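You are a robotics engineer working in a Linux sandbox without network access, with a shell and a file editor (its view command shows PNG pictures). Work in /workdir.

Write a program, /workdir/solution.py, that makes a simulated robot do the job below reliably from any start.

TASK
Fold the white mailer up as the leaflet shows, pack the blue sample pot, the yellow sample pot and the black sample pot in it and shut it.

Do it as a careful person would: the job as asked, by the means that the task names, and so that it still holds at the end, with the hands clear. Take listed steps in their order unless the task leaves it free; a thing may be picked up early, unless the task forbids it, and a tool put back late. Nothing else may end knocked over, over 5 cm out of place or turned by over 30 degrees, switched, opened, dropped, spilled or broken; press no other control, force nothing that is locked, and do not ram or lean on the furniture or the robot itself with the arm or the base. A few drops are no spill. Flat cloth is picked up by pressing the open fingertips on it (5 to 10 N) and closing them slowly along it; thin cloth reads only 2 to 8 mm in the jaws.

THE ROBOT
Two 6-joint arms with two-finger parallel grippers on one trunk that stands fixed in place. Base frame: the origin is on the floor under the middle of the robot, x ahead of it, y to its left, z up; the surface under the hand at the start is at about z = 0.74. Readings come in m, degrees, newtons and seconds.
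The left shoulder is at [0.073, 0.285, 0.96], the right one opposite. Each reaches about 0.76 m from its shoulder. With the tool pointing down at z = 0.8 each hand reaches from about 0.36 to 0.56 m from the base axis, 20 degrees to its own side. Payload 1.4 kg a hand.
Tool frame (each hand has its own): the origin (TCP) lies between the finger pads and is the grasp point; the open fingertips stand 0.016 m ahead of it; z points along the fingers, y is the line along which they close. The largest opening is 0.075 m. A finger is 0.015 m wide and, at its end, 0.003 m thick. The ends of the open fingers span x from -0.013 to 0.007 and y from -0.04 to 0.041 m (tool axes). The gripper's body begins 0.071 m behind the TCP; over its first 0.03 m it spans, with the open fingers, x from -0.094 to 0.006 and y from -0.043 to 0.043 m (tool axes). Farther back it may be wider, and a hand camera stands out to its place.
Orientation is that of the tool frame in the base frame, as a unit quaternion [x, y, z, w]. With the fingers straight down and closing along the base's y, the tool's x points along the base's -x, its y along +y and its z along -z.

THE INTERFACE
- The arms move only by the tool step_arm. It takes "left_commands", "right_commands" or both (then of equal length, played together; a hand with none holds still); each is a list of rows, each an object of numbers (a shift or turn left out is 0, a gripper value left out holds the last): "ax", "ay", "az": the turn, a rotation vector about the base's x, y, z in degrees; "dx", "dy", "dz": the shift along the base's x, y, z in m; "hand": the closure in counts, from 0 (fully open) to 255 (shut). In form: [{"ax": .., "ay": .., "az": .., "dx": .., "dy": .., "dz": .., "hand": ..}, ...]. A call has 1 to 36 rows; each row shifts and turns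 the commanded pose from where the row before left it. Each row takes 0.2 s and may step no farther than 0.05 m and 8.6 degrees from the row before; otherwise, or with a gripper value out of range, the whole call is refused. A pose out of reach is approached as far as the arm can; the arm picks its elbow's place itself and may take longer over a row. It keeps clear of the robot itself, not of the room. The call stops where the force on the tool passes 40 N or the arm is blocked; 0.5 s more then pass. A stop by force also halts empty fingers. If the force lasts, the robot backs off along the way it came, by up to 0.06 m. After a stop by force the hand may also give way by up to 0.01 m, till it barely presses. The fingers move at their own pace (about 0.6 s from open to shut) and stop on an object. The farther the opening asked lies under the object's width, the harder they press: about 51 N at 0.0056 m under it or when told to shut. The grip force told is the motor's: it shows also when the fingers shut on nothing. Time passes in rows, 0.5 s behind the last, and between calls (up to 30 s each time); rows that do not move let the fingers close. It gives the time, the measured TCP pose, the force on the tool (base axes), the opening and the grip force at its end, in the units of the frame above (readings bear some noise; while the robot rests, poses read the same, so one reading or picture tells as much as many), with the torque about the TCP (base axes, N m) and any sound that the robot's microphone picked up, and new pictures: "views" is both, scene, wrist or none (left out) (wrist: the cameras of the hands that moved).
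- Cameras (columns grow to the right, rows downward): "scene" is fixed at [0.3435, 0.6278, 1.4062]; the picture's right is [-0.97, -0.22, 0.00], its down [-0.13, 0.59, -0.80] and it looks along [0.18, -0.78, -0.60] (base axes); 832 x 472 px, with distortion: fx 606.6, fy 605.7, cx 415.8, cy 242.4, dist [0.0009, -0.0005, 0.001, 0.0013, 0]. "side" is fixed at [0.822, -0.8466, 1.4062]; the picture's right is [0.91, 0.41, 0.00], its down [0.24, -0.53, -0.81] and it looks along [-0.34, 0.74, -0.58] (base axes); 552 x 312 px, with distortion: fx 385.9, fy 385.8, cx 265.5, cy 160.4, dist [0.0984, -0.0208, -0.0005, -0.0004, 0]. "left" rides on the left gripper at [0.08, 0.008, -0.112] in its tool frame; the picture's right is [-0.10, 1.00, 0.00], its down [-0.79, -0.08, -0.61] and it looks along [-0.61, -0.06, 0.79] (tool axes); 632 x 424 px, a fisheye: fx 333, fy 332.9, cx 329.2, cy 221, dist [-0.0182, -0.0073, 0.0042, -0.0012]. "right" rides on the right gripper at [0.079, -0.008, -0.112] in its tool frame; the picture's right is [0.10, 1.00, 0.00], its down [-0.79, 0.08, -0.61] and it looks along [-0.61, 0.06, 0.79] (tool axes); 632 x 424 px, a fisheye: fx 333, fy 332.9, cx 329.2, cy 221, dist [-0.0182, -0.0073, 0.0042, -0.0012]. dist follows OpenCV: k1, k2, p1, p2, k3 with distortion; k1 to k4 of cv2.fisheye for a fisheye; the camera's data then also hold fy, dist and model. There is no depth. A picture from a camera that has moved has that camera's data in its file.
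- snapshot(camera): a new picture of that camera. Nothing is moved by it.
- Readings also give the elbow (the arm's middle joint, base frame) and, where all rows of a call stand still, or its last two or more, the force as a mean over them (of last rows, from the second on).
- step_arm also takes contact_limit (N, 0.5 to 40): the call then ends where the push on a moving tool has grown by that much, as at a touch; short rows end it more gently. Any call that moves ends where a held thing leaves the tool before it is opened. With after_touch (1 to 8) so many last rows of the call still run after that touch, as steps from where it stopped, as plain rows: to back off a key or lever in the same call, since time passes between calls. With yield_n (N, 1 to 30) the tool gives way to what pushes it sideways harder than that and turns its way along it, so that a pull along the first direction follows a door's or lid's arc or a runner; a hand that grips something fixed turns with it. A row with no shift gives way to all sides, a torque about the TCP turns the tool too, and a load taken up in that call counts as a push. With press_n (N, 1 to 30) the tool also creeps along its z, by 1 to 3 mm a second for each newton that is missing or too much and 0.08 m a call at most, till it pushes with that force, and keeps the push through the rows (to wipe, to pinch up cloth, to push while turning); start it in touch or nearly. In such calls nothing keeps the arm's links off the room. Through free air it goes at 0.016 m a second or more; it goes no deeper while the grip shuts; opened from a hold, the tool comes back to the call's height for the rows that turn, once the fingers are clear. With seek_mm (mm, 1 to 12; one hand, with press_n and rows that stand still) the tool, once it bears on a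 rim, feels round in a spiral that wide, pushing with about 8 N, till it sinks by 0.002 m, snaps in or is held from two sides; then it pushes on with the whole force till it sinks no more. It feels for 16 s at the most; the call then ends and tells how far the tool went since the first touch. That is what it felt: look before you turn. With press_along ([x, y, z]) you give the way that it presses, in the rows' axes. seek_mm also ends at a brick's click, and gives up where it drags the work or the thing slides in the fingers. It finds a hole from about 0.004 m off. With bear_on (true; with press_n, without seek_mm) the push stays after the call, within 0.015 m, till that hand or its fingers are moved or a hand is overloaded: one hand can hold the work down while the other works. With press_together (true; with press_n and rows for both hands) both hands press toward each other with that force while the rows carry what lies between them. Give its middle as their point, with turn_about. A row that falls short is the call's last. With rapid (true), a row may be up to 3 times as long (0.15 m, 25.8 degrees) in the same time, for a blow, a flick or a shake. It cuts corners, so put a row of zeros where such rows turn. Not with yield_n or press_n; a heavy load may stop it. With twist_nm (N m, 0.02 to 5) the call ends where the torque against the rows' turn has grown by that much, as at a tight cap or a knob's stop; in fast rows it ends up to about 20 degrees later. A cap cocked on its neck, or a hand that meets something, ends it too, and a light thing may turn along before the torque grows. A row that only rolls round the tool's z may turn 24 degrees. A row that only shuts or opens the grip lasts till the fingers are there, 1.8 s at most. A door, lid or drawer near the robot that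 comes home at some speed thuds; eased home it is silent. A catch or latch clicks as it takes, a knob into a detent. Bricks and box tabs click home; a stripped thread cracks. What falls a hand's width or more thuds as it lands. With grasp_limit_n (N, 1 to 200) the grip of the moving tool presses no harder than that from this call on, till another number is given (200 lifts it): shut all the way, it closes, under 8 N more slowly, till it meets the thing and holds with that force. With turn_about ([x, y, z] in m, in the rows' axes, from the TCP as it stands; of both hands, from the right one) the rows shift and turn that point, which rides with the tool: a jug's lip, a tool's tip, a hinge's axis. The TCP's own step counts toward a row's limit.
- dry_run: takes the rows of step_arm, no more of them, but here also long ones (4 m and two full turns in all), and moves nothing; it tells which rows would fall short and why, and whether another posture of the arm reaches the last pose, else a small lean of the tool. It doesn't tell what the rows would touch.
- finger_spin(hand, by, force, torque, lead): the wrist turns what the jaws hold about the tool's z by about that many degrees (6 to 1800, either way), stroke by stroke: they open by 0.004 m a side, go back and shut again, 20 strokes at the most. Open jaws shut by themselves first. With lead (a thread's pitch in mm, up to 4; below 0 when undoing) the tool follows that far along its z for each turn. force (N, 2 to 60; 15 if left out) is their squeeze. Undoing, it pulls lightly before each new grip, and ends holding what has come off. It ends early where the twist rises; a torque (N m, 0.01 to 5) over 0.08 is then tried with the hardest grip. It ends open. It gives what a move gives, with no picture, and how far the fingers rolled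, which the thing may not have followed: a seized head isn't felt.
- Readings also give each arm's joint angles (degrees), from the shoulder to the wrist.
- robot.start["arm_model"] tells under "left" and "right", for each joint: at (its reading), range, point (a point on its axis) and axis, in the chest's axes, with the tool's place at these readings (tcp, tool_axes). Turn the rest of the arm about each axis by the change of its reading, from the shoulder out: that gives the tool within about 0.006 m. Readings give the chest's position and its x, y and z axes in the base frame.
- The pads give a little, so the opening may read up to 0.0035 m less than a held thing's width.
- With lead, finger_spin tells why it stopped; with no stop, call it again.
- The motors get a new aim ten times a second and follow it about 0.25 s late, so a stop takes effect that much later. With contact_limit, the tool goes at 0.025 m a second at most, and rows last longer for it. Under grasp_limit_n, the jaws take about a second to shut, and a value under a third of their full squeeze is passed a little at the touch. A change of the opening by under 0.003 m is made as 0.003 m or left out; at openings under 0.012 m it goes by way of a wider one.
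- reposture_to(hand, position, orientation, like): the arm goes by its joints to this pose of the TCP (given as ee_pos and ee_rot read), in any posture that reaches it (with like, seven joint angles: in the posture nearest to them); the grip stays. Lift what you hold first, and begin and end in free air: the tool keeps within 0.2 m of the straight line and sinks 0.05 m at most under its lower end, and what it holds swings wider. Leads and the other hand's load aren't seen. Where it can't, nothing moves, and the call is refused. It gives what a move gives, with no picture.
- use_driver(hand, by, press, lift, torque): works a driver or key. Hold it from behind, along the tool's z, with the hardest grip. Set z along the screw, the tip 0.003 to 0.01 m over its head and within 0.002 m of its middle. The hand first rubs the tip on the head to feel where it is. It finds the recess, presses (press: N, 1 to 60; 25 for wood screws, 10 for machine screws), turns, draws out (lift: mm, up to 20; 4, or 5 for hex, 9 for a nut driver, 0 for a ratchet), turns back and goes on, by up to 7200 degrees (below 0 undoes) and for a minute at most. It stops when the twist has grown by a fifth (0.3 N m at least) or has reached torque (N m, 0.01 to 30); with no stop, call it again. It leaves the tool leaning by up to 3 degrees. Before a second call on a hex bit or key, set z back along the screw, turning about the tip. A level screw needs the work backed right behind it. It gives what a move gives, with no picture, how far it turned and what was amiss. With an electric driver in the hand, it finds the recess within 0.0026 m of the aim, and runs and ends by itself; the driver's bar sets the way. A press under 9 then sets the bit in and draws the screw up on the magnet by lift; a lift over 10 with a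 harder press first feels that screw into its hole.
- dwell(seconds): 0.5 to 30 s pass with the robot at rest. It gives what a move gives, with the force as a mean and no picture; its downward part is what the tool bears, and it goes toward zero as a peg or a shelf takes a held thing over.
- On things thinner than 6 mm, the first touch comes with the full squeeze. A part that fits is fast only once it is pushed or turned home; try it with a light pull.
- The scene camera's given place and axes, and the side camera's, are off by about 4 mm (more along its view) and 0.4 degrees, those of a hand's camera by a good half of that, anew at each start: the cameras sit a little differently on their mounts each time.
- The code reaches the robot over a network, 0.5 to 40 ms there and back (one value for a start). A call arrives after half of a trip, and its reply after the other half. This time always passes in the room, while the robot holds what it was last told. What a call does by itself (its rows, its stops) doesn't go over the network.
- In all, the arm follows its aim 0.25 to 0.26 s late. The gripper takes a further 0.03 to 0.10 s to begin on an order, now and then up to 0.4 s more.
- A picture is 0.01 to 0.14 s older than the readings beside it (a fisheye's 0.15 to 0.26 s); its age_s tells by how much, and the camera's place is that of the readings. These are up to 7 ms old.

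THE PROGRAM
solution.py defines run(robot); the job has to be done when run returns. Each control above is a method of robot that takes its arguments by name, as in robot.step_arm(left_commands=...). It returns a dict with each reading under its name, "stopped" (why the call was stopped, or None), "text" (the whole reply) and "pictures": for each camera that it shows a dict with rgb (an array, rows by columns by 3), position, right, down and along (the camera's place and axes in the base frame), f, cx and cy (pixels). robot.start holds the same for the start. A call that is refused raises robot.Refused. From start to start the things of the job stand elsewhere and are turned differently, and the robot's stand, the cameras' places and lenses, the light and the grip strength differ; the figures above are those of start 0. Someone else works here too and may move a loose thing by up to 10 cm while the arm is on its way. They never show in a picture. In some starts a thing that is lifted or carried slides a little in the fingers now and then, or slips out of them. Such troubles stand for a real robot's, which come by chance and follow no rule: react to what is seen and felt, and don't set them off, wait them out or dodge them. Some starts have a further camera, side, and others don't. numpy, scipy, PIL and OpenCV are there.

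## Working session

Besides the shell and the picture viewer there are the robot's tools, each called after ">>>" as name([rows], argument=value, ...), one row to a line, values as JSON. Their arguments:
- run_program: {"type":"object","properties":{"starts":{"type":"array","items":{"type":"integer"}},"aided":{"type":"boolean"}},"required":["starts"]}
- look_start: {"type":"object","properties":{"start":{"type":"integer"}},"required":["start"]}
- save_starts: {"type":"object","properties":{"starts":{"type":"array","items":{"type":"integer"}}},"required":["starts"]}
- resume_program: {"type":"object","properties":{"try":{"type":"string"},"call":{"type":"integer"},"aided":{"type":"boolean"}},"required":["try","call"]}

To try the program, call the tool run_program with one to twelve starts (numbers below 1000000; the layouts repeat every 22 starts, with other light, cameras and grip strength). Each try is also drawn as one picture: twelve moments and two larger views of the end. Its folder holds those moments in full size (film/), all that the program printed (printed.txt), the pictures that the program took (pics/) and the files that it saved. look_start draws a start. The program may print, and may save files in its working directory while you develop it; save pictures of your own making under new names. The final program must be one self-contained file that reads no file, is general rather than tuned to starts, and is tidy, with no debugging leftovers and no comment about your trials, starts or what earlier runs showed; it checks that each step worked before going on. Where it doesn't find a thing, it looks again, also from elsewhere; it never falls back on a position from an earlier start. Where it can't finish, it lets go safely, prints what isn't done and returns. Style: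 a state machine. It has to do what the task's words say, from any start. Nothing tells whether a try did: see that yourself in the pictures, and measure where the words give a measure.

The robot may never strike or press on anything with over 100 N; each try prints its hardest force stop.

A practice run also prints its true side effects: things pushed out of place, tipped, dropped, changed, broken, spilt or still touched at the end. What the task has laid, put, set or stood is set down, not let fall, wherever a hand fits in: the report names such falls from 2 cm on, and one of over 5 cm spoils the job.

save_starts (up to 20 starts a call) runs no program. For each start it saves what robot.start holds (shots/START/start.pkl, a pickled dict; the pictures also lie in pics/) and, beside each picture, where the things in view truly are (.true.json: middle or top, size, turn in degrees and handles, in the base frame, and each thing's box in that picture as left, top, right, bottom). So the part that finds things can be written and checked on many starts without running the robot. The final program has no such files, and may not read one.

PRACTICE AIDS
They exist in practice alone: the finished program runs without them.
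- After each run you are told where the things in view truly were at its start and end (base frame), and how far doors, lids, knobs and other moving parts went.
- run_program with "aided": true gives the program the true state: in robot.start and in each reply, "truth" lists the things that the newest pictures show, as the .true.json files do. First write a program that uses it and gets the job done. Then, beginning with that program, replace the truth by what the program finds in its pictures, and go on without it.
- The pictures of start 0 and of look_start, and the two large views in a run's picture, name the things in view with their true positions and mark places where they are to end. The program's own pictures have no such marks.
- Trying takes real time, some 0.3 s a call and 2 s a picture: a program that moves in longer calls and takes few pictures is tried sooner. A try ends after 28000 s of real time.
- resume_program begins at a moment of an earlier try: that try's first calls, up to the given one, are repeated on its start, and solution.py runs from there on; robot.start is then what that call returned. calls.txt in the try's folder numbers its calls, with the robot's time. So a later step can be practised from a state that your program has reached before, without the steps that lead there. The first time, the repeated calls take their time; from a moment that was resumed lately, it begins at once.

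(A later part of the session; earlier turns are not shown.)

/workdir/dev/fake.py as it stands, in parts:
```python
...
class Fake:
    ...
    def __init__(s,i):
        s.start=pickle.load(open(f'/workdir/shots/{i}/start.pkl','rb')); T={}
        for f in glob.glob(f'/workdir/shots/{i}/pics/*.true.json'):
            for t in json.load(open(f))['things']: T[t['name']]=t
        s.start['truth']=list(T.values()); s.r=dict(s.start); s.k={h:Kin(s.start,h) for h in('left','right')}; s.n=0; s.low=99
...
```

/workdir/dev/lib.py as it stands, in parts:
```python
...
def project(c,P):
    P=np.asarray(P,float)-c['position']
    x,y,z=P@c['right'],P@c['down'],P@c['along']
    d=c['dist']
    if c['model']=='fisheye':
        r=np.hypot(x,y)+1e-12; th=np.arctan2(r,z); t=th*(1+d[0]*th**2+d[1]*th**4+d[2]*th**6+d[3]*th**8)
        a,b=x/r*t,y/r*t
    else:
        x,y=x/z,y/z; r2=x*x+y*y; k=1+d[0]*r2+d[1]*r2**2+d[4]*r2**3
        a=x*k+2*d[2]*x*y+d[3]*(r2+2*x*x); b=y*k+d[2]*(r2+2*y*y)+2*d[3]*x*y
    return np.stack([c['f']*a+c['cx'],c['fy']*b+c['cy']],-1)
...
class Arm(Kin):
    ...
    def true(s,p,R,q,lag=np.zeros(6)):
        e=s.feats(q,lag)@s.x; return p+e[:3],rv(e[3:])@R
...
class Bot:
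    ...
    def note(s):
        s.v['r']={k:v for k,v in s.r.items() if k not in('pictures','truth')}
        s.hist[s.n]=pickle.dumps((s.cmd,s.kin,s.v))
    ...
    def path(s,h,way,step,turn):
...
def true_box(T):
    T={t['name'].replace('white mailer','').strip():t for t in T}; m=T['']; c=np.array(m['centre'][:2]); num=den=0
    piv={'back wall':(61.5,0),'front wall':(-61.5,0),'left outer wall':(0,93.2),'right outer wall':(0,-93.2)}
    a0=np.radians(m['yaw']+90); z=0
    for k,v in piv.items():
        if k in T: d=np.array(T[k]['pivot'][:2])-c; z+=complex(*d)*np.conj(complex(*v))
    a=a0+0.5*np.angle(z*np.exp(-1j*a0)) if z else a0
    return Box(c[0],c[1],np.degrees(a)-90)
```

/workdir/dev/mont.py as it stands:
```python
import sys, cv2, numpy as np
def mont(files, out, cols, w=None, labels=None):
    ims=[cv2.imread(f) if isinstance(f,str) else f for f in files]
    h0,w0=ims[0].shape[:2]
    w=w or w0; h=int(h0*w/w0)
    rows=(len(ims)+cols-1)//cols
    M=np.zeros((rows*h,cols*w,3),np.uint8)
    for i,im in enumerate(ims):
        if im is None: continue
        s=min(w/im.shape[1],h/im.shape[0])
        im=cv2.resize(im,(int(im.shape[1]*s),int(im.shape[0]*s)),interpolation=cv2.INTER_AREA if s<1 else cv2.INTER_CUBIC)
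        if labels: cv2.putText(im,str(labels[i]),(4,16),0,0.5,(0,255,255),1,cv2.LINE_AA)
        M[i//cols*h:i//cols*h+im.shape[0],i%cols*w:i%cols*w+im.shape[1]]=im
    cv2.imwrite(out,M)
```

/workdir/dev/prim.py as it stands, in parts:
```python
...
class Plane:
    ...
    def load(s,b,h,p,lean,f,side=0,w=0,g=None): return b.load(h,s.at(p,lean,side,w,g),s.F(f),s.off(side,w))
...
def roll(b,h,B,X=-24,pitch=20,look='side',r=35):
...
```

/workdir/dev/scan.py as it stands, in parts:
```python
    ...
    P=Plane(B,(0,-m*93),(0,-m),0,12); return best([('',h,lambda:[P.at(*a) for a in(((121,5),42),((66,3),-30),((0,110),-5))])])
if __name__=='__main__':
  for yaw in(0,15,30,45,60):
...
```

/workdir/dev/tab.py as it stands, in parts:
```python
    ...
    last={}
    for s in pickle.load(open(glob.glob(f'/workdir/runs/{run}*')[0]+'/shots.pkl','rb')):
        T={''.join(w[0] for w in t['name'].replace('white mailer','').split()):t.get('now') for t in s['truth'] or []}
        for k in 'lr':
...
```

View /workdir/dev/m1.png

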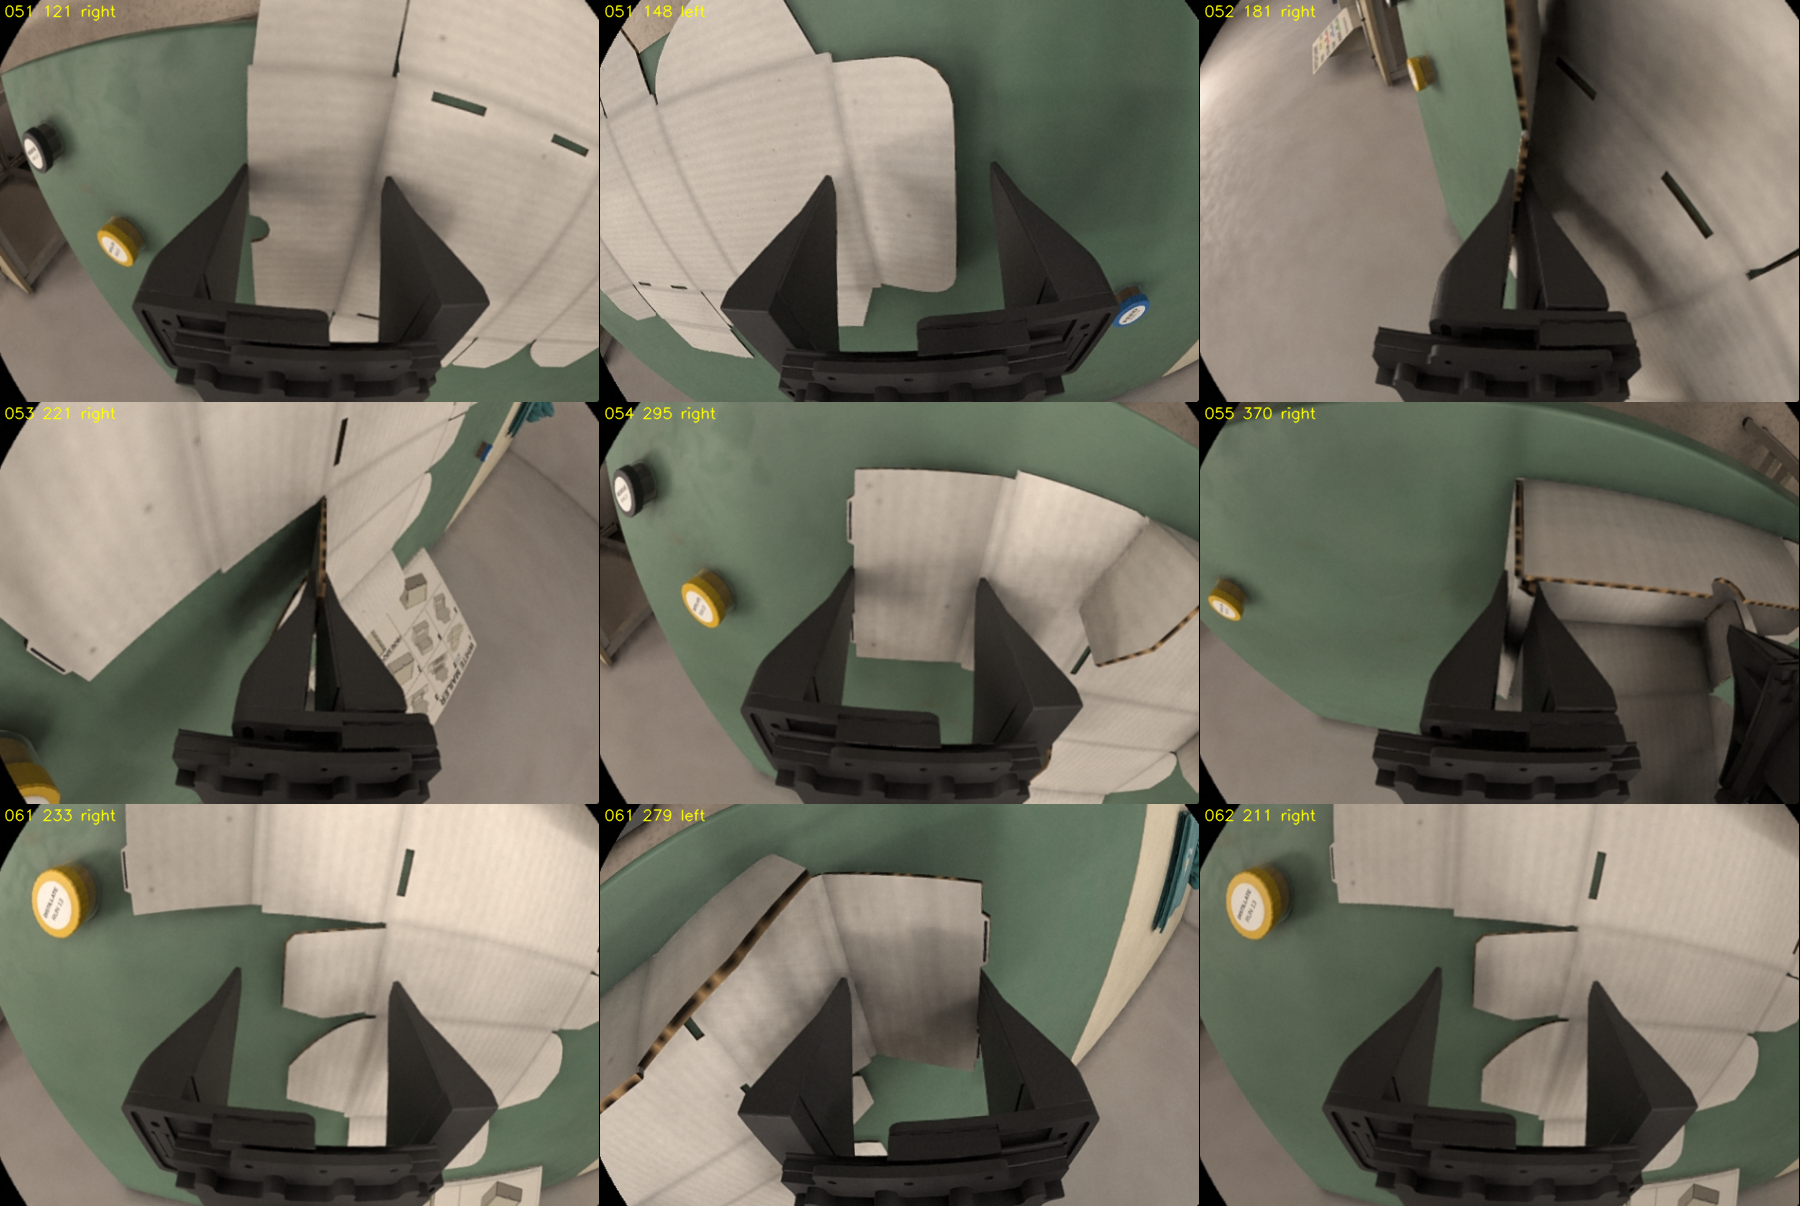

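```bash
mkdir -p /workdir/src && cd /workdir/src && cat > p1_geometry.py <<'E'
"""Folds a flat mailer, packs three sample pots in it and shuts it.

Lengths are in mm, angles in degrees and forces in N. The mailer's frame lies in the middle of
its base, with x toward the lid, y to the left and z up from the table.
"""
import re
from collections import Counter, namedtuple

import cv2
import numpy as np
from scipy.linalg import block_diag
from scipy.ndimage import gaussian_filter, map_coordinates
from scipy.spatial.transform import Rotation

HANDS = ('left', 'right')
SIDE = {'left': 1, 'right': -1}
OTHER = {'left': 'right', 'right': 'left'}
POTS = ('blue', 'yellow', 'black')
TABLE = 740.0
TIP = np.array([-1.5, 0.0, 17.0])  # the fingertips, in the tool's frame
OPEN = 75.0
POT_HEIGHT = 24.0


class Stuck(Exception):
    """The job can't go on."""


# ---------------------------------------------------------------- geometry

def rot(vector):
    """The matrix of a rotation vector in radians."""
    return cv2.Rodrigues(np.asarray(vector, float))[0]


def rotvec(matrix):
    return Rotation.from_matrix(matrix).as_rotvec()


def rx(angle):
    return rot([np.radians(angle), 0, 0])


def ry(angle):
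    return rot([0, np.radians(angle), 0])


def rz(angle):
    return rot([0, 0, np.radians(angle)])


def polar(angle, radius=1.0):
    return radius * np.array([np.cos(np.radians(angle)), np.sin(np.radians(angle))])


def wrap(angle):
    return (angle + 180) % 360 - 180


def unit(vectors):
    return vectors / (np.linalg.norm(vectors, axis=-1, keepdims=True) + 1e-12)


def tool(heading, pitch=0, roll=0):
    """Fingers down, then swung toward the heading by pitch and to the left of it by roll."""
    return rz(heading) @ rx(roll) @ ry(-pitch) @ np.diag([-1.0, 1.0, -1.0])


class Frame:
    """A place p and axes R; frame @ other composes frames or maps points."""

    def __init__(self, p=(0, 0, 0), R=np.eye(3)):
        self.p = np.array(p, float)
        self.R = R

    def __matmul__(self, other):
        if isinstance(other, Frame):
            return Frame(self @ other.p, self.R @ other.R)
        return np.asarray(other, float) @ self.R.T + self.p

    def inv(self):
        return Frame(-self.R.T @ self.p, self.R.T)

    @property
    def yaw(self):
        return np.degrees(np.arctan2(-self.R[0, 1], self.R[1, 1]))

    def nudged(self, twist, pivot=None):
        """Shifted by twist[:3] and turned by twist[3:] (radians) about the pivot."""
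        pivot = self.p if pivot is None else pivot
        turn = rot(twist[3:])
        return Frame(pivot + twist[:3] + turn @ (self.p - pivot), turn @ self.R)

    def twist_to(self, other):
        return np.r_[other.p - self.p, rotvec(other.R @ self.R.T)]

    def toward(self, other, share, pivot=(0, 0, 0)):
        """Part of the way to another frame, with the local point pivot going straight."""
        start = self @ pivot
        twist = np.r_[other @ pivot - start, rotvec(other.R @ self.R.T)]
        return self.nudged(share * twist, start)


def on_table(x, y, yaw):
    return Frame((x, y, TABLE), rz(yaw))


WORLD = on_table(0, 0, 0)


# ---------------------------------------------------------------- the mailer

Panel = namedtuple('Panel', 'parent pivot axis outline normals')
CARD = 3.0


def make_panels():
    """The flat blank: each panel with its hinge and its counter-clockwise outline."""
    panels = {}

    def add(name, parent, pivot, axis, outline):
        outline = cv2.convexHull(np.array(outline, np.float32))[:, 0].astype(float)
        normals = unit(np.roll(outline, -1, 0) - outline) @ [[0, -1], [1, 0]]
        panels[name] = Panel(parent, np.r_[pivot, CARD / 2], np.r_[axis, 0.0], outline, normals)

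    def mirrored(points, sx, sy):
        return [(sx * x, sy * y) for x, y in points]

    def rectangle(x0, x1, y0, y1):
        return [(x0, y0), (x1, y0), (x1, y1), (x0, y1)]

    tuck = [(244, 76.7), (280, 76.7), (289, 75), (296, 70), (300, 63), (300.7, 56)]
    ear = [(64.8, 90), (122.6, 90), (120.4, 122), (107.7, 146), (68.5, 146), (64.8, 142)]
    wing = [(127, 82), (237.5, 82), (218.7, 134.6), (178, 134.6), (150, 117), (140, 108),
            (134, 100), (129, 90)]
    inner = [(-59.2, 163.1), (59.2, 163.1), (56.3, 223), (-56.3, 223)]
    add('base', None, (0, 0), (0, 0), rectangle(-61.5, 61.5, -93.2, 93.2))
    add('front wall', 'base', (-61.5, 0), (0, 1), rectangle(-124.3, -61.5, -90, 90))
    add('back wall', 'base', (61.5, 0), (0, -1), rectangle(61.5, 124.5, -90, 90))
    add('lid', 'back wall', (124.5, 0), (0, -1), rectangle(124.5, 244, -82, 82))
    add('tuck flap', 'lid', (244, 0), (0, -1), tuck + mirrored(tuck, 1, -1))
    for side, m in SIDE.items():
        add(side + ' front ear', 'front wall', (0, 90 * m), (m, 0), mirrored(ear, -1, m))
        add(side + ' back ear', 'back wall', (0, 90 * m), (m, 0), mirrored(ear, 1, m))
        add(side + ' wing', 'lid', (0, 82 * m), (m, 0), mirrored(wing, 1, m))
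        add(side + ' outer wall', 'base', (0, 93.2 * m), (m, 0),
            rectangle(-63, 63, 93.2 * m, 156.2 * m))
        add(side + ' wall top', side + ' outer wall', (0, 156.2 * m), (m, 0),
            rectangle(-59.2, 59.2, 156.2 * m, 163.1 * m))
        add(side + ' inner wall', side + ' wall top', (0, 163.1 * m), (m, 0),
            mirrored(inner, 1, m))
    return panels


PANELS = make_panels()
HINGES = list(PANELS)[1:]
OUTLINE = np.vstack([np.c_[p.outline, np.zeros(len(p.outline))] for p in PANELS.values()])


def within(panel, points, margin=0.0):
    """Which points of the flat blank lie on the panel, grown by the margin."""
    reach = (panel.outline * panel.normals).sum(1) + margin
    return (points[..., :2] @ panel.normals.T <= reach).all(-1)


def chain(name):
    """The hinges between a panel and the base."""
    return [] if name == 'base' else [name] + chain(PANELS[name].parent)


def outline_samples(name, spacing=5.0):
    """Points round a panel, their outward normals, and the panel across each (or '')."""
    panel = PANELS[name]
    points, normals = [], []
    for a, b, normal in zip(panel.outline, np.roll(panel.outline, -1, 0), panel.normals):
        count = int(np.linalg.norm(b - a) / spacing)
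        for i in range(count):
            points.append(np.r_[a + (b - a) * (i + 0.5) / count, CARD / 2])
            normals.append(np.r_[normal, 0])
    points, normals = np.array(points), np.array(normals)
    across = np.full(len(points), '', object)
    for other in PANELS:
        if other != name:
            across[within(PANELS[other], points + 0.5 * normals)] = other
    return points, normals, across


SAMPLES = {name: outline_samples(name) for name in PANELS}
CARRIES = np.array([[hinge in chain(name) for hinge in HINGES] for name in PANELS])


class Mailer:
    """Where the mailer's base lies and how far each hinge is folded."""

    def __init__(self, pose, angles=None):
        self.pose = pose
        self.angles = dict.fromkeys(HINGES, 0.0) | (angles or {})

    def changed(self, pose=None, angles=None):
        return Mailer(pose or self.pose, self.angles | (angles or {}))

    def frames(self):
        """For each panel, the map from the flat blank to the room."""
        frames = {'base': self.pose}
        for name in HINGES:
            panel = PANELS[name]
            turn = rot(panel.axis * np.radians(self.angles[name]))
            frames[name] = frames[panel.parent] @ Frame(panel.pivot - turn @ panel.pivot, turn)
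        return frames

    def hides(self, points, eye):
        """Which points the card hides from the eye."""
        hidden = np.zeros(len(points), bool)
        distance = np.linalg.norm(points - eye, axis=1)
        for name, frame in self.frames().items():
            inverse = frame.inv()
            a, b = inverse @ points, inverse @ eye
            share = (CARD / 2 - a[:, 2]) / (b[2] - a[:, 2] + 1e-9)
            crosses = (share * distance > 4) & (share < 1) & (abs(a[:, 2] - CARD / 2) > 1.6)
            hidden |= crosses & within(PANELS[name], a + share[:, None] * (b - a), 1.5)
        return hidden

    def edges(self, eye, below='base'):
        """The outlines that an eye sees: points, outward normals, tangents and panel numbers."""
        frames = self.frames()
        facing = {name: unit(eye - frame @ SAMPLES[name][0].mean(0)) @ frame.R[:, 2]
                  for name, frame in frames.items()}
        parts = []
        for number, (name, frame) in enumerate(frames.items()):
            if below not in chain(name) + ['base']:
                continue
            points, normals, across = SAMPLES[name]
            rim = np.isin(across, [other for other in PANELS if facing[other] * facing[name] < 0])
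            keep = ((across == '') | rim) & (abs(facing[name]) > 0.12)
            points = frame @ (points + np.outer(~rim, [0, 0, np.sign(facing[name]) * CARD / 2]))
            normals = normals @ frame.R.T
            tangents = np.cross(frame.R[:, 2], normals)
            out = unit(np.cross(tangents, eye - points))
            out *= np.sign((out * normals).sum(1))[:, None]
            points = points + rim[:, None] * out * CARD / 2
            parts.append(np.c_[points, out, tangents, np.full(len(points), number)][keep])
        parts = np.vstack(parts)
        parts = parts[~self.hides(parts[:, :3], eye)]
        return parts[:, :3], parts[:, 3:6], parts[:, 6:9], parts[:, 9].astype(int)


E
cat > p2_vision.py <<'E'
# ---------------------------------------------------------------- vision

class Picture:
    """A white-balanced picture, with its camera's pose and how uncertain that is."""

    def __init__(self, data, pose, pivot, spread, obstacles):
        self.lens = data
        self.pose, self.pivot, self.spread, self.obstacles = pose, pivot, spread, obstacles
        rgb = gaussian_filter(data['rgb'].astype(np.float32), (0.7, 0.7, 0))
        low = rgb.min(-1)
        self.rgb = rgb / rgb[low >= np.percentile(low, 93)].mean(0)
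        low, high = self.rgb.min(-1), self.rgb.max(-1)
        self.white = np.maximum(low - 0.5 * (high - low), 0)
        self.blind = np.zeros(low.shape, np.uint8)
        if data['model'] == 'fisheye':
            self.blind = self.gripper_mask(high)

    @staticmethod
    def gripper_mask(brightness):
        """The dark things that reach the picture's border: the own fingers and the lens's rim."""
        dark = cv2.morphologyEx(np.uint8(brightness < 0.33), cv2.MORPH_OPEN, np.ones((5, 5)))
        labels = cv2.connectedComponents(dark)[1]
        border = np.unique(np.r_[labels[-1], labels[0, [0, -1]]])
        return cv2.dilate(np.uint8(np.isin(labels, border[border > 0])), np.ones((7, 7)))

    def project(self, points):
        x, y, z = np.moveaxis(self.pose.inv() @ points, -1, 0)
        lens, d = self.lens, self.lens['dist']
        if lens['model'] == 'fisheye':
            radius = np.hypot(x, y) + 1e-9
            angle = np.minimum(np.arctan2(radius, z), 1.5)
            scale = angle * np.polyval([d[3], d[2], d[1], d[0], 1], angle ** 2) / radius
            u, v = x * scale, y * scale
        else:
            x, y = x / np.maximum(z, 1), y / np.maximum(z, 1)
            r2 = np.minimum(x * x + y * y, 2)
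            scale = np.polyval([d[4], d[1], d[0], 1], r2)
            u = x * scale + 2 * d[2] * x * y + d[3] * (r2 + 2 * x * x)
            v = y * scale + 2 * d[3] * x * y + d[2] * (r2 + 2 * y * y)
        return np.stack([lens['f'] * u + lens['cx'], lens['fy'] * v + lens['cy']], -1)

    def read(self, layer, pixels):
        """A layer's values at the pixels; NaN where the camera is blind."""
        where = [pixels[..., 1], pixels[..., 0]]
        values = map_coordinates(layer, where, order=1, cval=np.nan)
        return np.where(map_coordinates(self.blind, where, order=0, cval=1), np.nan, values)

    def unblocked(self, points):
        """Which points no arm hides."""
        rays = points - self.pose.p
        length, rays = np.linalg.norm(rays, axis=-1), unit(rays)
        clear = np.ones(length.shape, bool)
        for centre, radius in self.obstacles:
            centre = centre - self.pose.p
            along = rays @ centre
            clear &= (along < 0) | (along > length) | (centre @ centre - along ** 2 > radius ** 2)
        return clear

    def profiles(self, mailer, below, reach):
        """Across each edge in view, how sharply white ends at offsets of up to reach."""
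        points, normals, tangents, panels = mailer.edges(self.pose.p, below)
        pixels = self.project(points)
        keep = self.unblocked(points) & np.isfinite(self.read(self.white, pixels))
        points, normals, tangents, panels, pixels = (
            a[keep] for a in (points, normals, tangents, panels, pixels))
        slopes = self.project(points[:, None] + np.eye(3)) - pixels[:, None]
        across = unit(np.einsum('nij,ni->nj', slopes, tangents)) @ [[0, -1], [1, 0]]
        gains = np.einsum('nij,nj->ni', slopes, across)
        sign = np.sign((gains * normals).sum(1))[:, None]
        across, gains = across * sign, gains * sign
        scale = np.linalg.norm(gains, axis=1)
        limit = np.clip(reach * scale, 1.5, 60)
        count = int(2 * limit.max(initial=2)) + 3
        offsets = np.arange(-count, count + 1) / 2
        white = self.read(self.white, pixels[:, None] + offsets[:, None] * across[:, None])
        drop = (white[:, :-4] - white[:, 4:]) / (0.3 + white[:, :-4] + white[:, 4:])
        offsets = offsets[2:-2]
        drop[~np.isfinite(drop) | (white[:, :-4] < 0.25)] = 0
        drop *= 1 - 0.3 * np.minimum(abs(offsets) / limit[:, None], 1) ** 2
        drop[abs(offsets) > limit[:, None] + 0.5] = 0
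        return points, panels, gains, offsets, drop

    def measure(self, mailer, reach):
        """Edge points, their panels, pixels per mm of shift, and the offsets found (or NaN)."""
        points, panels, gains, offsets, drop = self.profiles(mailer, 'base', reach)
        best = np.clip(drop.argmax(1), 1, len(offsets) - 2)
        a, b, c = (drop[np.arange(len(best)), best + k] for k in (-1, 0, 1))
        found = offsets[best] + 0.25 * np.clip((a - c) / np.minimum(a - 2 * b + c, -1e-6), -1, 1)
        found[(b < 0.05) | (a <= 0) | (c <= 0)] = np.nan
        return points, panels, gains, found

    def evidence(self, mailer, below='base', reach=1.5):
        """For each edge point in view, from 0 to 1, how well the picture bears it out."""
        drop = self.profiles(mailer, below, reach)[-1]
        return np.clip((drop.max(1) - 0.02) / 0.08, 0, 1)


def support(pictures, mailer, below='base'):
    """The share of the edges in view that the pictures bear out, and their number."""
    evidence = np.concatenate([picture.evidence(mailer, below) for picture in pictures])
    return evidence.sum() / (len(evidence) + 1), len(evidence)


def refine(pictures, mailer, loose, slack, reaches):
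    """Fits the mailer's pose, its hinges and the cameras' poses to the edges in the pictures.

    loose is how far the pose may be off (shifts, then turns in radians), slack the same for the
    hinges, in degrees. Gives the mailer, each camera's correction and that one's covariance.
    """
    hinge_spread = np.radians([slack.get(name, 1.0) for name in HINGES])
    prior = np.linalg.inv(block_diag(np.diag(np.r_[loose, hinge_spread] ** 2),
                                     *[picture.spread for picture in pictures]))
    first = 6 + len(HINGES)
    total = np.zeros(len(prior))
    for reach in reaches:
        frames = mailer.frames()
        pivots = np.array([frames[name] @ PANELS[name].pivot for name in HINGES])
        axes = np.array([frames[name].R @ PANELS[name].axis for name in HINGES])
        blocks = []
        for k, picture in enumerate(pictures):
            points, panels, gains, found = picture.measure(mailer, reach)
            rows = np.zeros((len(points), len(prior)))
            rows[:, :6] = np.c_[gains, np.cross(points - mailer.pose.p, gains)]
            swing = np.cross(axes, points[:, None] - pivots)
            rows[:, 6:first] = np.einsum('nhi,ni->nh', swing, gains) * CARRIES[panels]
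            rows[:, first + 6 * k:][:, :6] = -np.c_[gains, np.cross(points - picture.pivot, gains)]
            noise = np.hypot(0.4, 0.4 * np.linalg.norm(gains, axis=1))
            blocks.append((np.c_[rows, found] / noise[:, None])[np.isfinite(found)])
        rows, found = np.vstack(blocks)[:, :-1], np.vstack(blocks)[:, -1]
        step = np.zeros(len(prior))
        for width in np.geomspace(reach * 2, max(reach / 4, 1), 6):
            weights = 1 / (1 + ((found - rows @ step) / width) ** 2) / (8 * max(reach / 3, 1) ** 2)
            information = prior + rows.T @ (weights[:, None] * rows)
            step = np.linalg.solve(information, rows.T @ (weights * found) - prior @ total)
        total += step
        angles = {name: mailer.angles[name] + np.degrees(change)
                  for name, change in zip(HINGES, step[6:first])}
        mailer = Mailer(mailer.pose.nudged(step[:6]), angles)
        for picture, twist in zip(pictures, step[first:].reshape(-1, 6)):
            picture.pose = picture.pose.nudged(twist, picture.pivot)
    covariance = np.linalg.inv(information)
    return mailer, total[first:].reshape(-1, 6), [
        covariance[k:k + 6, k:k + 6] for k in range(first, len(prior), 6)]


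def scan(pictures, mailer, hinge, low, high):
    """The mailer with that hinge at the angle, from low to high, that fits the pictures best."""
    def score(candidate):
        return sum((picture.evidence(candidate, hinge, 2.0) - 0.35).sum() for picture in pictures)

    return max((mailer.changed(angles={hinge: angle}) for angle in np.arange(low, high + 1, 3.0)),
               key=score)


def search(pictures, mailer, shift, turn, pitch):
    """The mailer moved to the best place on a grid of shifts and turns about its present one."""
    steps = np.arange(-(shift // pitch), shift // pitch + 1) * pitch
    shifts = np.array([(x, y, 0) for x in steps for y in steps])
    count = int(np.ceil(turn / (0.35 * pitch)))
    poses = [mailer.pose @ Frame(R=rz(angle)) for angle in np.linspace(-turn, turn, 2 * count + 1)]
    scores = np.zeros((len(poses), len(shifts)))
    for picture in pictures:
        card = np.clip((picture.white - 0.35) / 0.3, 0, 1)
        for k, pose in enumerate(poses):
            points, normals = (a[::3] for a in mailer.changed(pose).edges(picture.pose.p)[:2])
            inside, outside = (picture.read(card, picture.project(shifts[:, None] + points + away))
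                               for away in (-0.6 * pitch * normals, 0.6 * pitch * normals))
            scores[k] += np.nansum(inside - outside + 0.5 * (inside - 1), 1)
    k, j = np.unravel_index(scores.argmax(), scores.shape)
    return mailer.changed(Frame(poses[k].p + shifts[j], poses[k].R))


E
cat > /workdir/dev/tv.py <<'E'
import sys,pickle,glob,json,time
import numpy as np
exec(open('/workdir/src/p1_geometry.py').read()+open('/workdir/src/p2_vision.py').read())
np.set_printoptions(precision=2,suppress=True,linewidth=200)
sys.path.insert(0,'/workdir/dev')
from mont import mont
def true_mailer(T,old=None):
    T={t['name'].replace('white mailer','').strip().replace('lid wing','wing'):t for t in T}
    if '' not in T: return None
    m=T['']; c=np.array(m['centre'][:2]); a0=np.radians(m['yaw']+90); z=0
    for k,v in {'back wall':(61.5,0),'front wall':(-61.5,0),'left outer wall':(0,93.2),'right outer wall':(0,-93.2)}.items():
        if k in T: z+=complex(*(np.array(T[k]['pivot'][:2])-c))*np.conj(complex(*v))
    a=a0+0.5*np.angle(z*np.exp(-1j*a0)) if z else a0
    return Mailer(on_table(*c*1000,np.degrees(a)),dict(old or {})|{k:T[k]['now'] for k in HINGES if k in T})
def cam(c): return Frame(np.array(c['position'])*1000,Rotation.from_matrix(np.array([c['right'],c['down'],c['along']]).T).as_matrix())
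def overlay(p,m,reach=2):
    im=p.lens['rgb'][...,::-1].copy(); im[p.blind>0]//=2; P,pan,g,f=p.measure(m,reach)
    for q,x in zip(p.project(P),f): cv2.circle(im,tuple((q*16).astype(int)),16,(0,255,0) if abs(x)<1.5 else (0,0,255),-1,cv2.LINE_AA,4)
    return im
def diff(a,b): d=(b.pose.inv()@a.pose); return np.r_[d.p[:2],d.yaw]
if __name__=='__main__':
    ims=[]
    for i in range(24):
        s=pickle.load(open(f'/workdir/shots/{i}/start.pkl','rb')); T=[t for f in glob.glob(f'/workdir/shots/{i}/pics/*.true.json') for t in json.load(open(f))['things']]
        M=true_mailer(T); c=s['pictures']['scene']; t=time.time()
        p=Picture(c,cam(c),cam(c).p,np.diag([4,4,4,.007,.007,.007])**2,[])
        m=search([p],Mailer(on_table(440,30,0)),240,180,16); d0=diff(m,M); t1=time.time()-t
        m,_,_=refine([p],m,[30,30,.1,.001,.001,.2],{},(16,10,6,4,2,2)); print(i,d0,diff(m,M),np.array(support([p],m)),round(t1,1),round(time.time()-t-t1,2))
        ims.append(overlay(p,m))
    mont(ims[:6],'/workdir/dev/m1.png',2,832)
E
cd /workdir; python3 dev/tv.py
```

```text
0 [-3.73 -7.75  1.46] [  0.76 -14.1    0.13] [  0.73 422.  ] 1.7 0.03
1 [ -0.5  -13.59   2.61] [-2.13 -5.55  0.36] [  0.85 422.  ] 1.3 0.03
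2 [ 5.88 -2.33  2.29] [1.23 3.9  0.07] [  0.71 422.  ] 1.4 0.03
3 [-8.89  1.02 -1.8 ] [ 1.61  4.3  -0.51] [  0.95 422.  ] 1.4 0.03
4 [-3.67  2.12 -1.38] [-2.3   8.15 -0.28] [  0.74 422.  ] 1.4 0.03
5 [1.61 3.8  2.02] [ 6.79 10.52  0.52] [  0.77 422.  ] 1.3 0.03
6 [-0.24  9.22  0.37] [-2.58  2.81  0.23] [  0.89 422.  ] 1.4 0.03
7 [-6.82 -1.59  2.24] [-2.69 -4.78  0.23] [  0.89 422.  ] 1.3 0.03
8 [  7.79 -15.63   2.88] [7.21 7.29 0.78] [  0.91 422.  ] 1.4 0.03
9 [-84.35  29.93 -33.11] [-82.12  25.4  -35.58] [  0.26 422.  ] 1.4 0.03
10 [-2.46 -5.91 -0.28] [ 1.01  6.76 -0.36] [  0.73 422.  ] 1.4 0.03
11 [ 1.98 -5.48  2.51] [10.7  -5.03  0.48] [  0.8 422. ] 1.3 0.03
12 [-1.24  9.77 -0.39] [-0.8   7.19  0.09] [  0.91 422.  ] 1.3 0.03
13 [ 3.02 -9.37 -0.65] [ 4.63  0.88 -0.01] [  0.91 422.  ] 1.4 0.03
14 [ 8.08  4.09 -2.29] [ 1.09 -8.85  0.29] [  0.93 422.  ] 1.4 0.03
15 [1.91 9.82 1.21] [-3.07  3.11  0.22] [  0.98 422.  ] 1.4 0.03
16 [-10.52  -3.21  -2.1 ] [ -3.7  -10.12   0.12] [  0.95 422.  ] 1.5 0.03
17 [  8.37 -16.37  -0.76] [-0.72 -6.88 -0.08] [  0.84 422.  ] 1.5 0.03
18 [ 6.62  2.26 -0.25] [ -0.58 -12.42   0.28] [  0.87 422.  ] 1.5 0.03
19 [-4.34 -3.19  0.85] [-12.06  -9.28   0.61] [  0.85 422.  ] 1.4 0.03
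20 [-18.48  26.97   0.07] [-1.65 -5.68 -0.4 ] [  0.91 422.  ] 1.4 0.03
21 [ 8.39  5.45 -1.13] [ 7.7  -3.71 -0.44] [  0.95 422.  ] 1.5 0.03
22 [-3.73 -7.75  1.46] [ 2.69 -3.33  0.23] [  0.89 422.  ] 1.5 0.03
23 [10.03 16.63 -2.85] [ 3.64 -9.33  0.24] [  0.96 422.  ] 1.5 0.03
```

```bash
cd /workdir; python3 - <<'E'
import re
s=open('src/p2_vision.py').read()
old=s[s.index("    for picture in pictures:\n        card = "):s.index("    k, j = np.unravel_index")]
new='''    for picture in pictures:
        for k, pose in enumerate(poses):
            points, normals = (a[::3] for a in mailer.changed(pose).edges(picture.pose.p)[:2])
            inside, outside = (
                picture.read(picture.white, picture.project(shifts[:, None] + points + away))
                for away in (-0.6 * pitch * normals, 0.6 * pitch * normals))
            contrast = (inside - outside) / (0.3 + inside + outside)
            scores[k] += np.nansum(np.clip(contrast, -0.15, 0.15) - 0.03, 1)
'''
open('src/p2_vision.py','w').write(s.replace(old,new))
E
python3 dev/tv.py | cut -c1-70 | paste - -
cat > dev/tv2.py <<'E'
from tv import *
import os
rng=np.random.default_rng(0)
def pic(s):
    c=s['pic']; V=Frame(s['view'][0]*1000,s['view'][1]); w=s['cam'] in HANDS
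    ob=[]
    for h in HANDS:
        if h==s['cam']: continue
        H=Frame(s['pose'][h][0]*1000,s['pose'][h][1]); el=np.array(s['r'][h+'_elbow'])*1000; wr=H@[-42,0,-230]
        ob+=[(H@q,r) for q,r in(((-8,0,-8),25),((-30,0,-45),50),((-42,0,-100),62),((-42,0,-170),55),((85,0,-120),22))]+[(wr+(el-wr)*t,60) for t in(0,.33,.67,1)]
    return Picture(c,V,V.p,np.diag([1.5,1.5,1.5,.004,.004,.004] if w else [5,5,5,.007,.007,.007])**2,ob)
if __name__=='__main__':
  ims=[]
  for r in sys.argv[1:]:
    S=pickle.load(open(glob.glob(f'/workdir/runs/{r}*')[0]+'/shots.pkl','rb')); old={}; last=None
    for s in S:
        M=true_mailer(s['truth'] or [],old)
        if M is None: continue
        old=M.angles
        if s['cam'] not in HANDS: continue
        p=pic(s); m=M.changed(M.pose.nudged(rng.normal(size=6)*[5,5,0,0,0,.03]))
        hs={k:5. for k in HINGES if M.angles[k]>4}
        for k in hs: m.angles[k]+=rng.normal()*4
        t=time.time(); m,_,_=refine([p],m,[10,10,.5,.005,.005,.1],hs,(16,10,6,4,2,2))
        k=s['cam']+' back ear'; m2=scan([p],m,k,0,100)
        print(r,s['n'],s['cam'][0],diff(m,M),np.array(support([p],m)),{''.join(w[0] for w in k.split()):(round(M.angles[k]),round(m.angles[k]-M.angles[k])) for k in hs},m2.angles[k],round(time.time()-t,2))
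        ims.append(overlay(p,m))
  mont(ims[::max(1,len(ims)//6)][:6],'/workdir/dev/m1.png',3,600)
E
cd dev; python3 tv2.py 062 064 052
```

```text
0 [-3.73 -7.75  1.46] [  0.76 -14.1    0.13] [  0.73 422.  ] 1.7 0.03	1 [ -0.5  -13.59   2.61] [-2.13 -5.55  0.36] [  0.85 422.  ] 1.4 0.03
2 [ 5.88 -2.33  2.29] [1.23 3.9  0.07] [  0.71 422.  ] 1.3 0.03	3 [-8.89  1.02 -1.8 ] [ 1.61  4.3  -0.51] [  0.95 422.  ] 1.4 0.03
4 [-3.67  2.12 -1.38] [-2.3   8.15 -0.28] [  0.74 422.  ] 1.3 0.03	5 [1.61 3.8  2.02] [ 6.79 10.52  0.52] [  0.77 422.  ] 1.3 0.03
6 [-0.24  9.22  0.37] [-2.58  2.81  0.23] [  0.89 422.  ] 1.3 0.03	7 [-6.82 -1.59  2.24] [-2.69 -4.78  0.23] [  0.89 422.  ] 1.2 0.03
8 [  7.79 -15.63   2.88] [7.21 7.29 0.78] [  0.91 422.  ] 1.3 0.03	9 [ 4.81 -9.1  -0.38] [1.92 2.26 0.3 ] [  0.73 422.  ] 1.2 0.03
10 [12.92 -1.48 -0.28] [ 1.96  7.07 -0.33] [  0.73 422.  ] 1.2 0.03	11 [17.68 -8.57  2.51] [11.51 -5.63  0.5 ] [  0.8 422. ] 1.2 0.03
12 [-1.24  9.77 -0.39] [-0.8   7.19  0.09] [  0.91 422.  ] 1.3 0.03	13 [ 3.02 -9.37 -0.65] [ 4.63  0.88 -0.01] [  0.91 422.  ] 1.2 0.03
14 [ 8.08  4.09 -2.29] [ 1.09 -8.85  0.29] [  0.93 422.  ] 1.3 0.03	15 [1.91 9.82 1.21] [-3.07  3.11  0.22] [  0.98 422.  ] 1.3 0.03
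16 [-10.52  -3.21  -2.1 ] [ -3.7  -10.12   0.12] [  0.95 422.  ] 1.3 0	17 [  8.37 -16.37  -0.76] [-0.72 -6.88 -0.08] [  0.84 422.  ] 1.4 0.03
18 [-8.52 -2.91 -0.25] [ -1.24 -12.38   0.29] [  0.87 422.  ] 1.5 0.03	19 [-4.34 -3.19  0.85] [-12.06  -9.28   0.61] [  0.85 422.  ] 1.5 0.03
20 [-18.48  26.97   0.07] [-1.65 -5.68 -0.4 ] [  0.91 422.  ] 1.5 0.03	21 [ 8.39  5.45 -1.13] [ 7.7  -3.71 -0.44] [  0.95 422.  ] 1.6 0.03
22 [-3.73 -7.75  1.46] [ 2.69 -3.33  0.23] [  0.89 422.  ] 1.5 0.03	23 [10.03 16.63 -2.85] [ 3.64 -9.33  0.24] [  0.96 422.  ] 1.4 0.03
062 202 r [ 0.17 -0.52  0.15] [  0.99 177.  ] {'fw': (88, 5), 'tf': (50, 1), 'rbe': (12, 0)} 6.0 0.07
062 211 r [-0.38 -1.52  0.02] [  0.99 174.  ] {'fw': (88, -3), 'tf': (50, -1), 'rbe': (21, 1)} 18.0 0.07
062 217 r [-1.26  2.48  0.55] [  0.89 145.  ] {'fw': (88, 4), 'tf': (50, 0), 'rbe': (38, -3)} 15.0 0.07
062 220 r [ 2.11  5.64 -1.04] [ 0.98 60.  ] {'fw': (87, 2), 'tf': (50, 1), 'rbe': (153, 1)} 21.0 0.07
062 224 r [-0.02  0.13  0.38] [  0.94 190.  ] {'fw': (87, 5), 'tf': (50, 2), 'rbe': (83, 1)} 93.0 0.07
062 256 l [-2.37  0.88  0.05] [  0.96 182.  ] {'fw': (89, -5), 'tf': (50, 1), 'lbe': (12, 0), 'rfe': (87, -5), 'rbe': (83, 0), 'row': (20, 3)} 6.0 0.07
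062 265 l [-2.64  0.99 -0.32] [  0.95 184.  ] {'fw': (88, -2), 'tf': (50, 1), 'lbe': (22, 0), 'rfe': (87, 6), 'rbe': (83, 2), 'row': (20, 3)} 18.0 0.07
062 271 l [-1.85  0.04 -0.66] [  0.79 150.  ] {'fw': (88, -5), 'tf': (50, 0), 'lbe': (38, 4), 'rfe': (87, 0), 'rbe': (83, 6), 'row': (20, 0)} 15.0 0.07
062 274 l [ 2.96 -3.74  1.49] [ 0.94 73.  ] {'fw': (88, 5), 'tf': (50, -3), 'lbe': (153, 7), 'rfe': (87, -1), 'rbe': (83, 6), 'row': (20, -2)} 63.0 0.07
062 278 l [-0.24  1.72 -0.37] [  0.9 198. ] {'fw': (88, -6), 'tf': (49, 1), 'lbe': (84, 4), 'rfe': (87, -1), 'rbe': (83, -2), 'row': (20, 0)} 78.0 0.07
064 261 l [-3.71 -0.18 -0.21] [  0.94 184.  ] {'fw': (89, 0), 'tf': (50, 0), 'lbe': (13, 0), 'rfe': (87, 3), 'rbe': (83, -1), 'row': (46, 6), 'rwt': (20, 3)} 6.0 0.07
064 270 l [-1.65  0.55 -0.03] [  0.95 184.  ] {'fw': (88, -1), 'tf': (50, 0), 'lbe': (22, 0), 'rfe': (87, 1), 'rbe': (83, -1), 'row': (46, -3), 'rwt': (20, -4)} 18.0 0.07
064 276 l [-1.01  0.31 -0.67] [  0.65 162.  ] {'fw': (88, 5), 'tf': (50, -2), 'lbe': (38, 5), 'rfe': (87, 1), 'rbe': (83, 3), 'row': (46, -1), 'rwt': (20, -1)} 15.0 0.07
064 279 l [ 3.44 -1.76  1.31] [ 0.95 58.  ] {'fw': (88, -1), 'tf': (50, 0), 'lbe': (153, -3), 'rfe': (87, -2), 'rbe': (83, 0), 'row': (46, -6), 'rwt': (20, 1)} 45.0 0.07
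064 283 l [-2.07  3.15 -0.59] [  0.93 189.  ] {'fw': (88, -1), 'tf': (49, 3), 'lbe': (83, 0), 'rfe': (87, 1), 'rbe': (83, -1), 'row': (46, 1), 'rwt': (20, 2)} 78.0 0.07
052 165 l [-0.41  0.81 -0.96] [  0.82 192.  ] {'fw': (21, 2), 'tf': (37, 4)} 0.0 0.07
052 168 l [0.23 1.24 0.01] [  0.97 175.  ] {'fw': (21, 0), 'tf': (99, 2)} 0.0 0.07
052 171 l [ 1.09  0.76 -0.11] [  0.94 253.  ] {'fw': (21, -2), 'tf': (50, 0)} 0.0 0.07
052 178 r [2.45 1.23 0.65] [  0.8 139. ] {'fw': (36, -3), 'tf': (50, 0)} 3.0 0.07
052 181 r [ 0.66  6.13 -0.41] [ 0.75 23.  ] {'fw': (144, 0), 'tf': (50, 6)} 0.0 0.07
052 185 r [ 2.29  0.73 -0.37] [  0.99 243.  ] {'fw': (87, 1), 'tf': (50, 0)} 0.0 0.08
```

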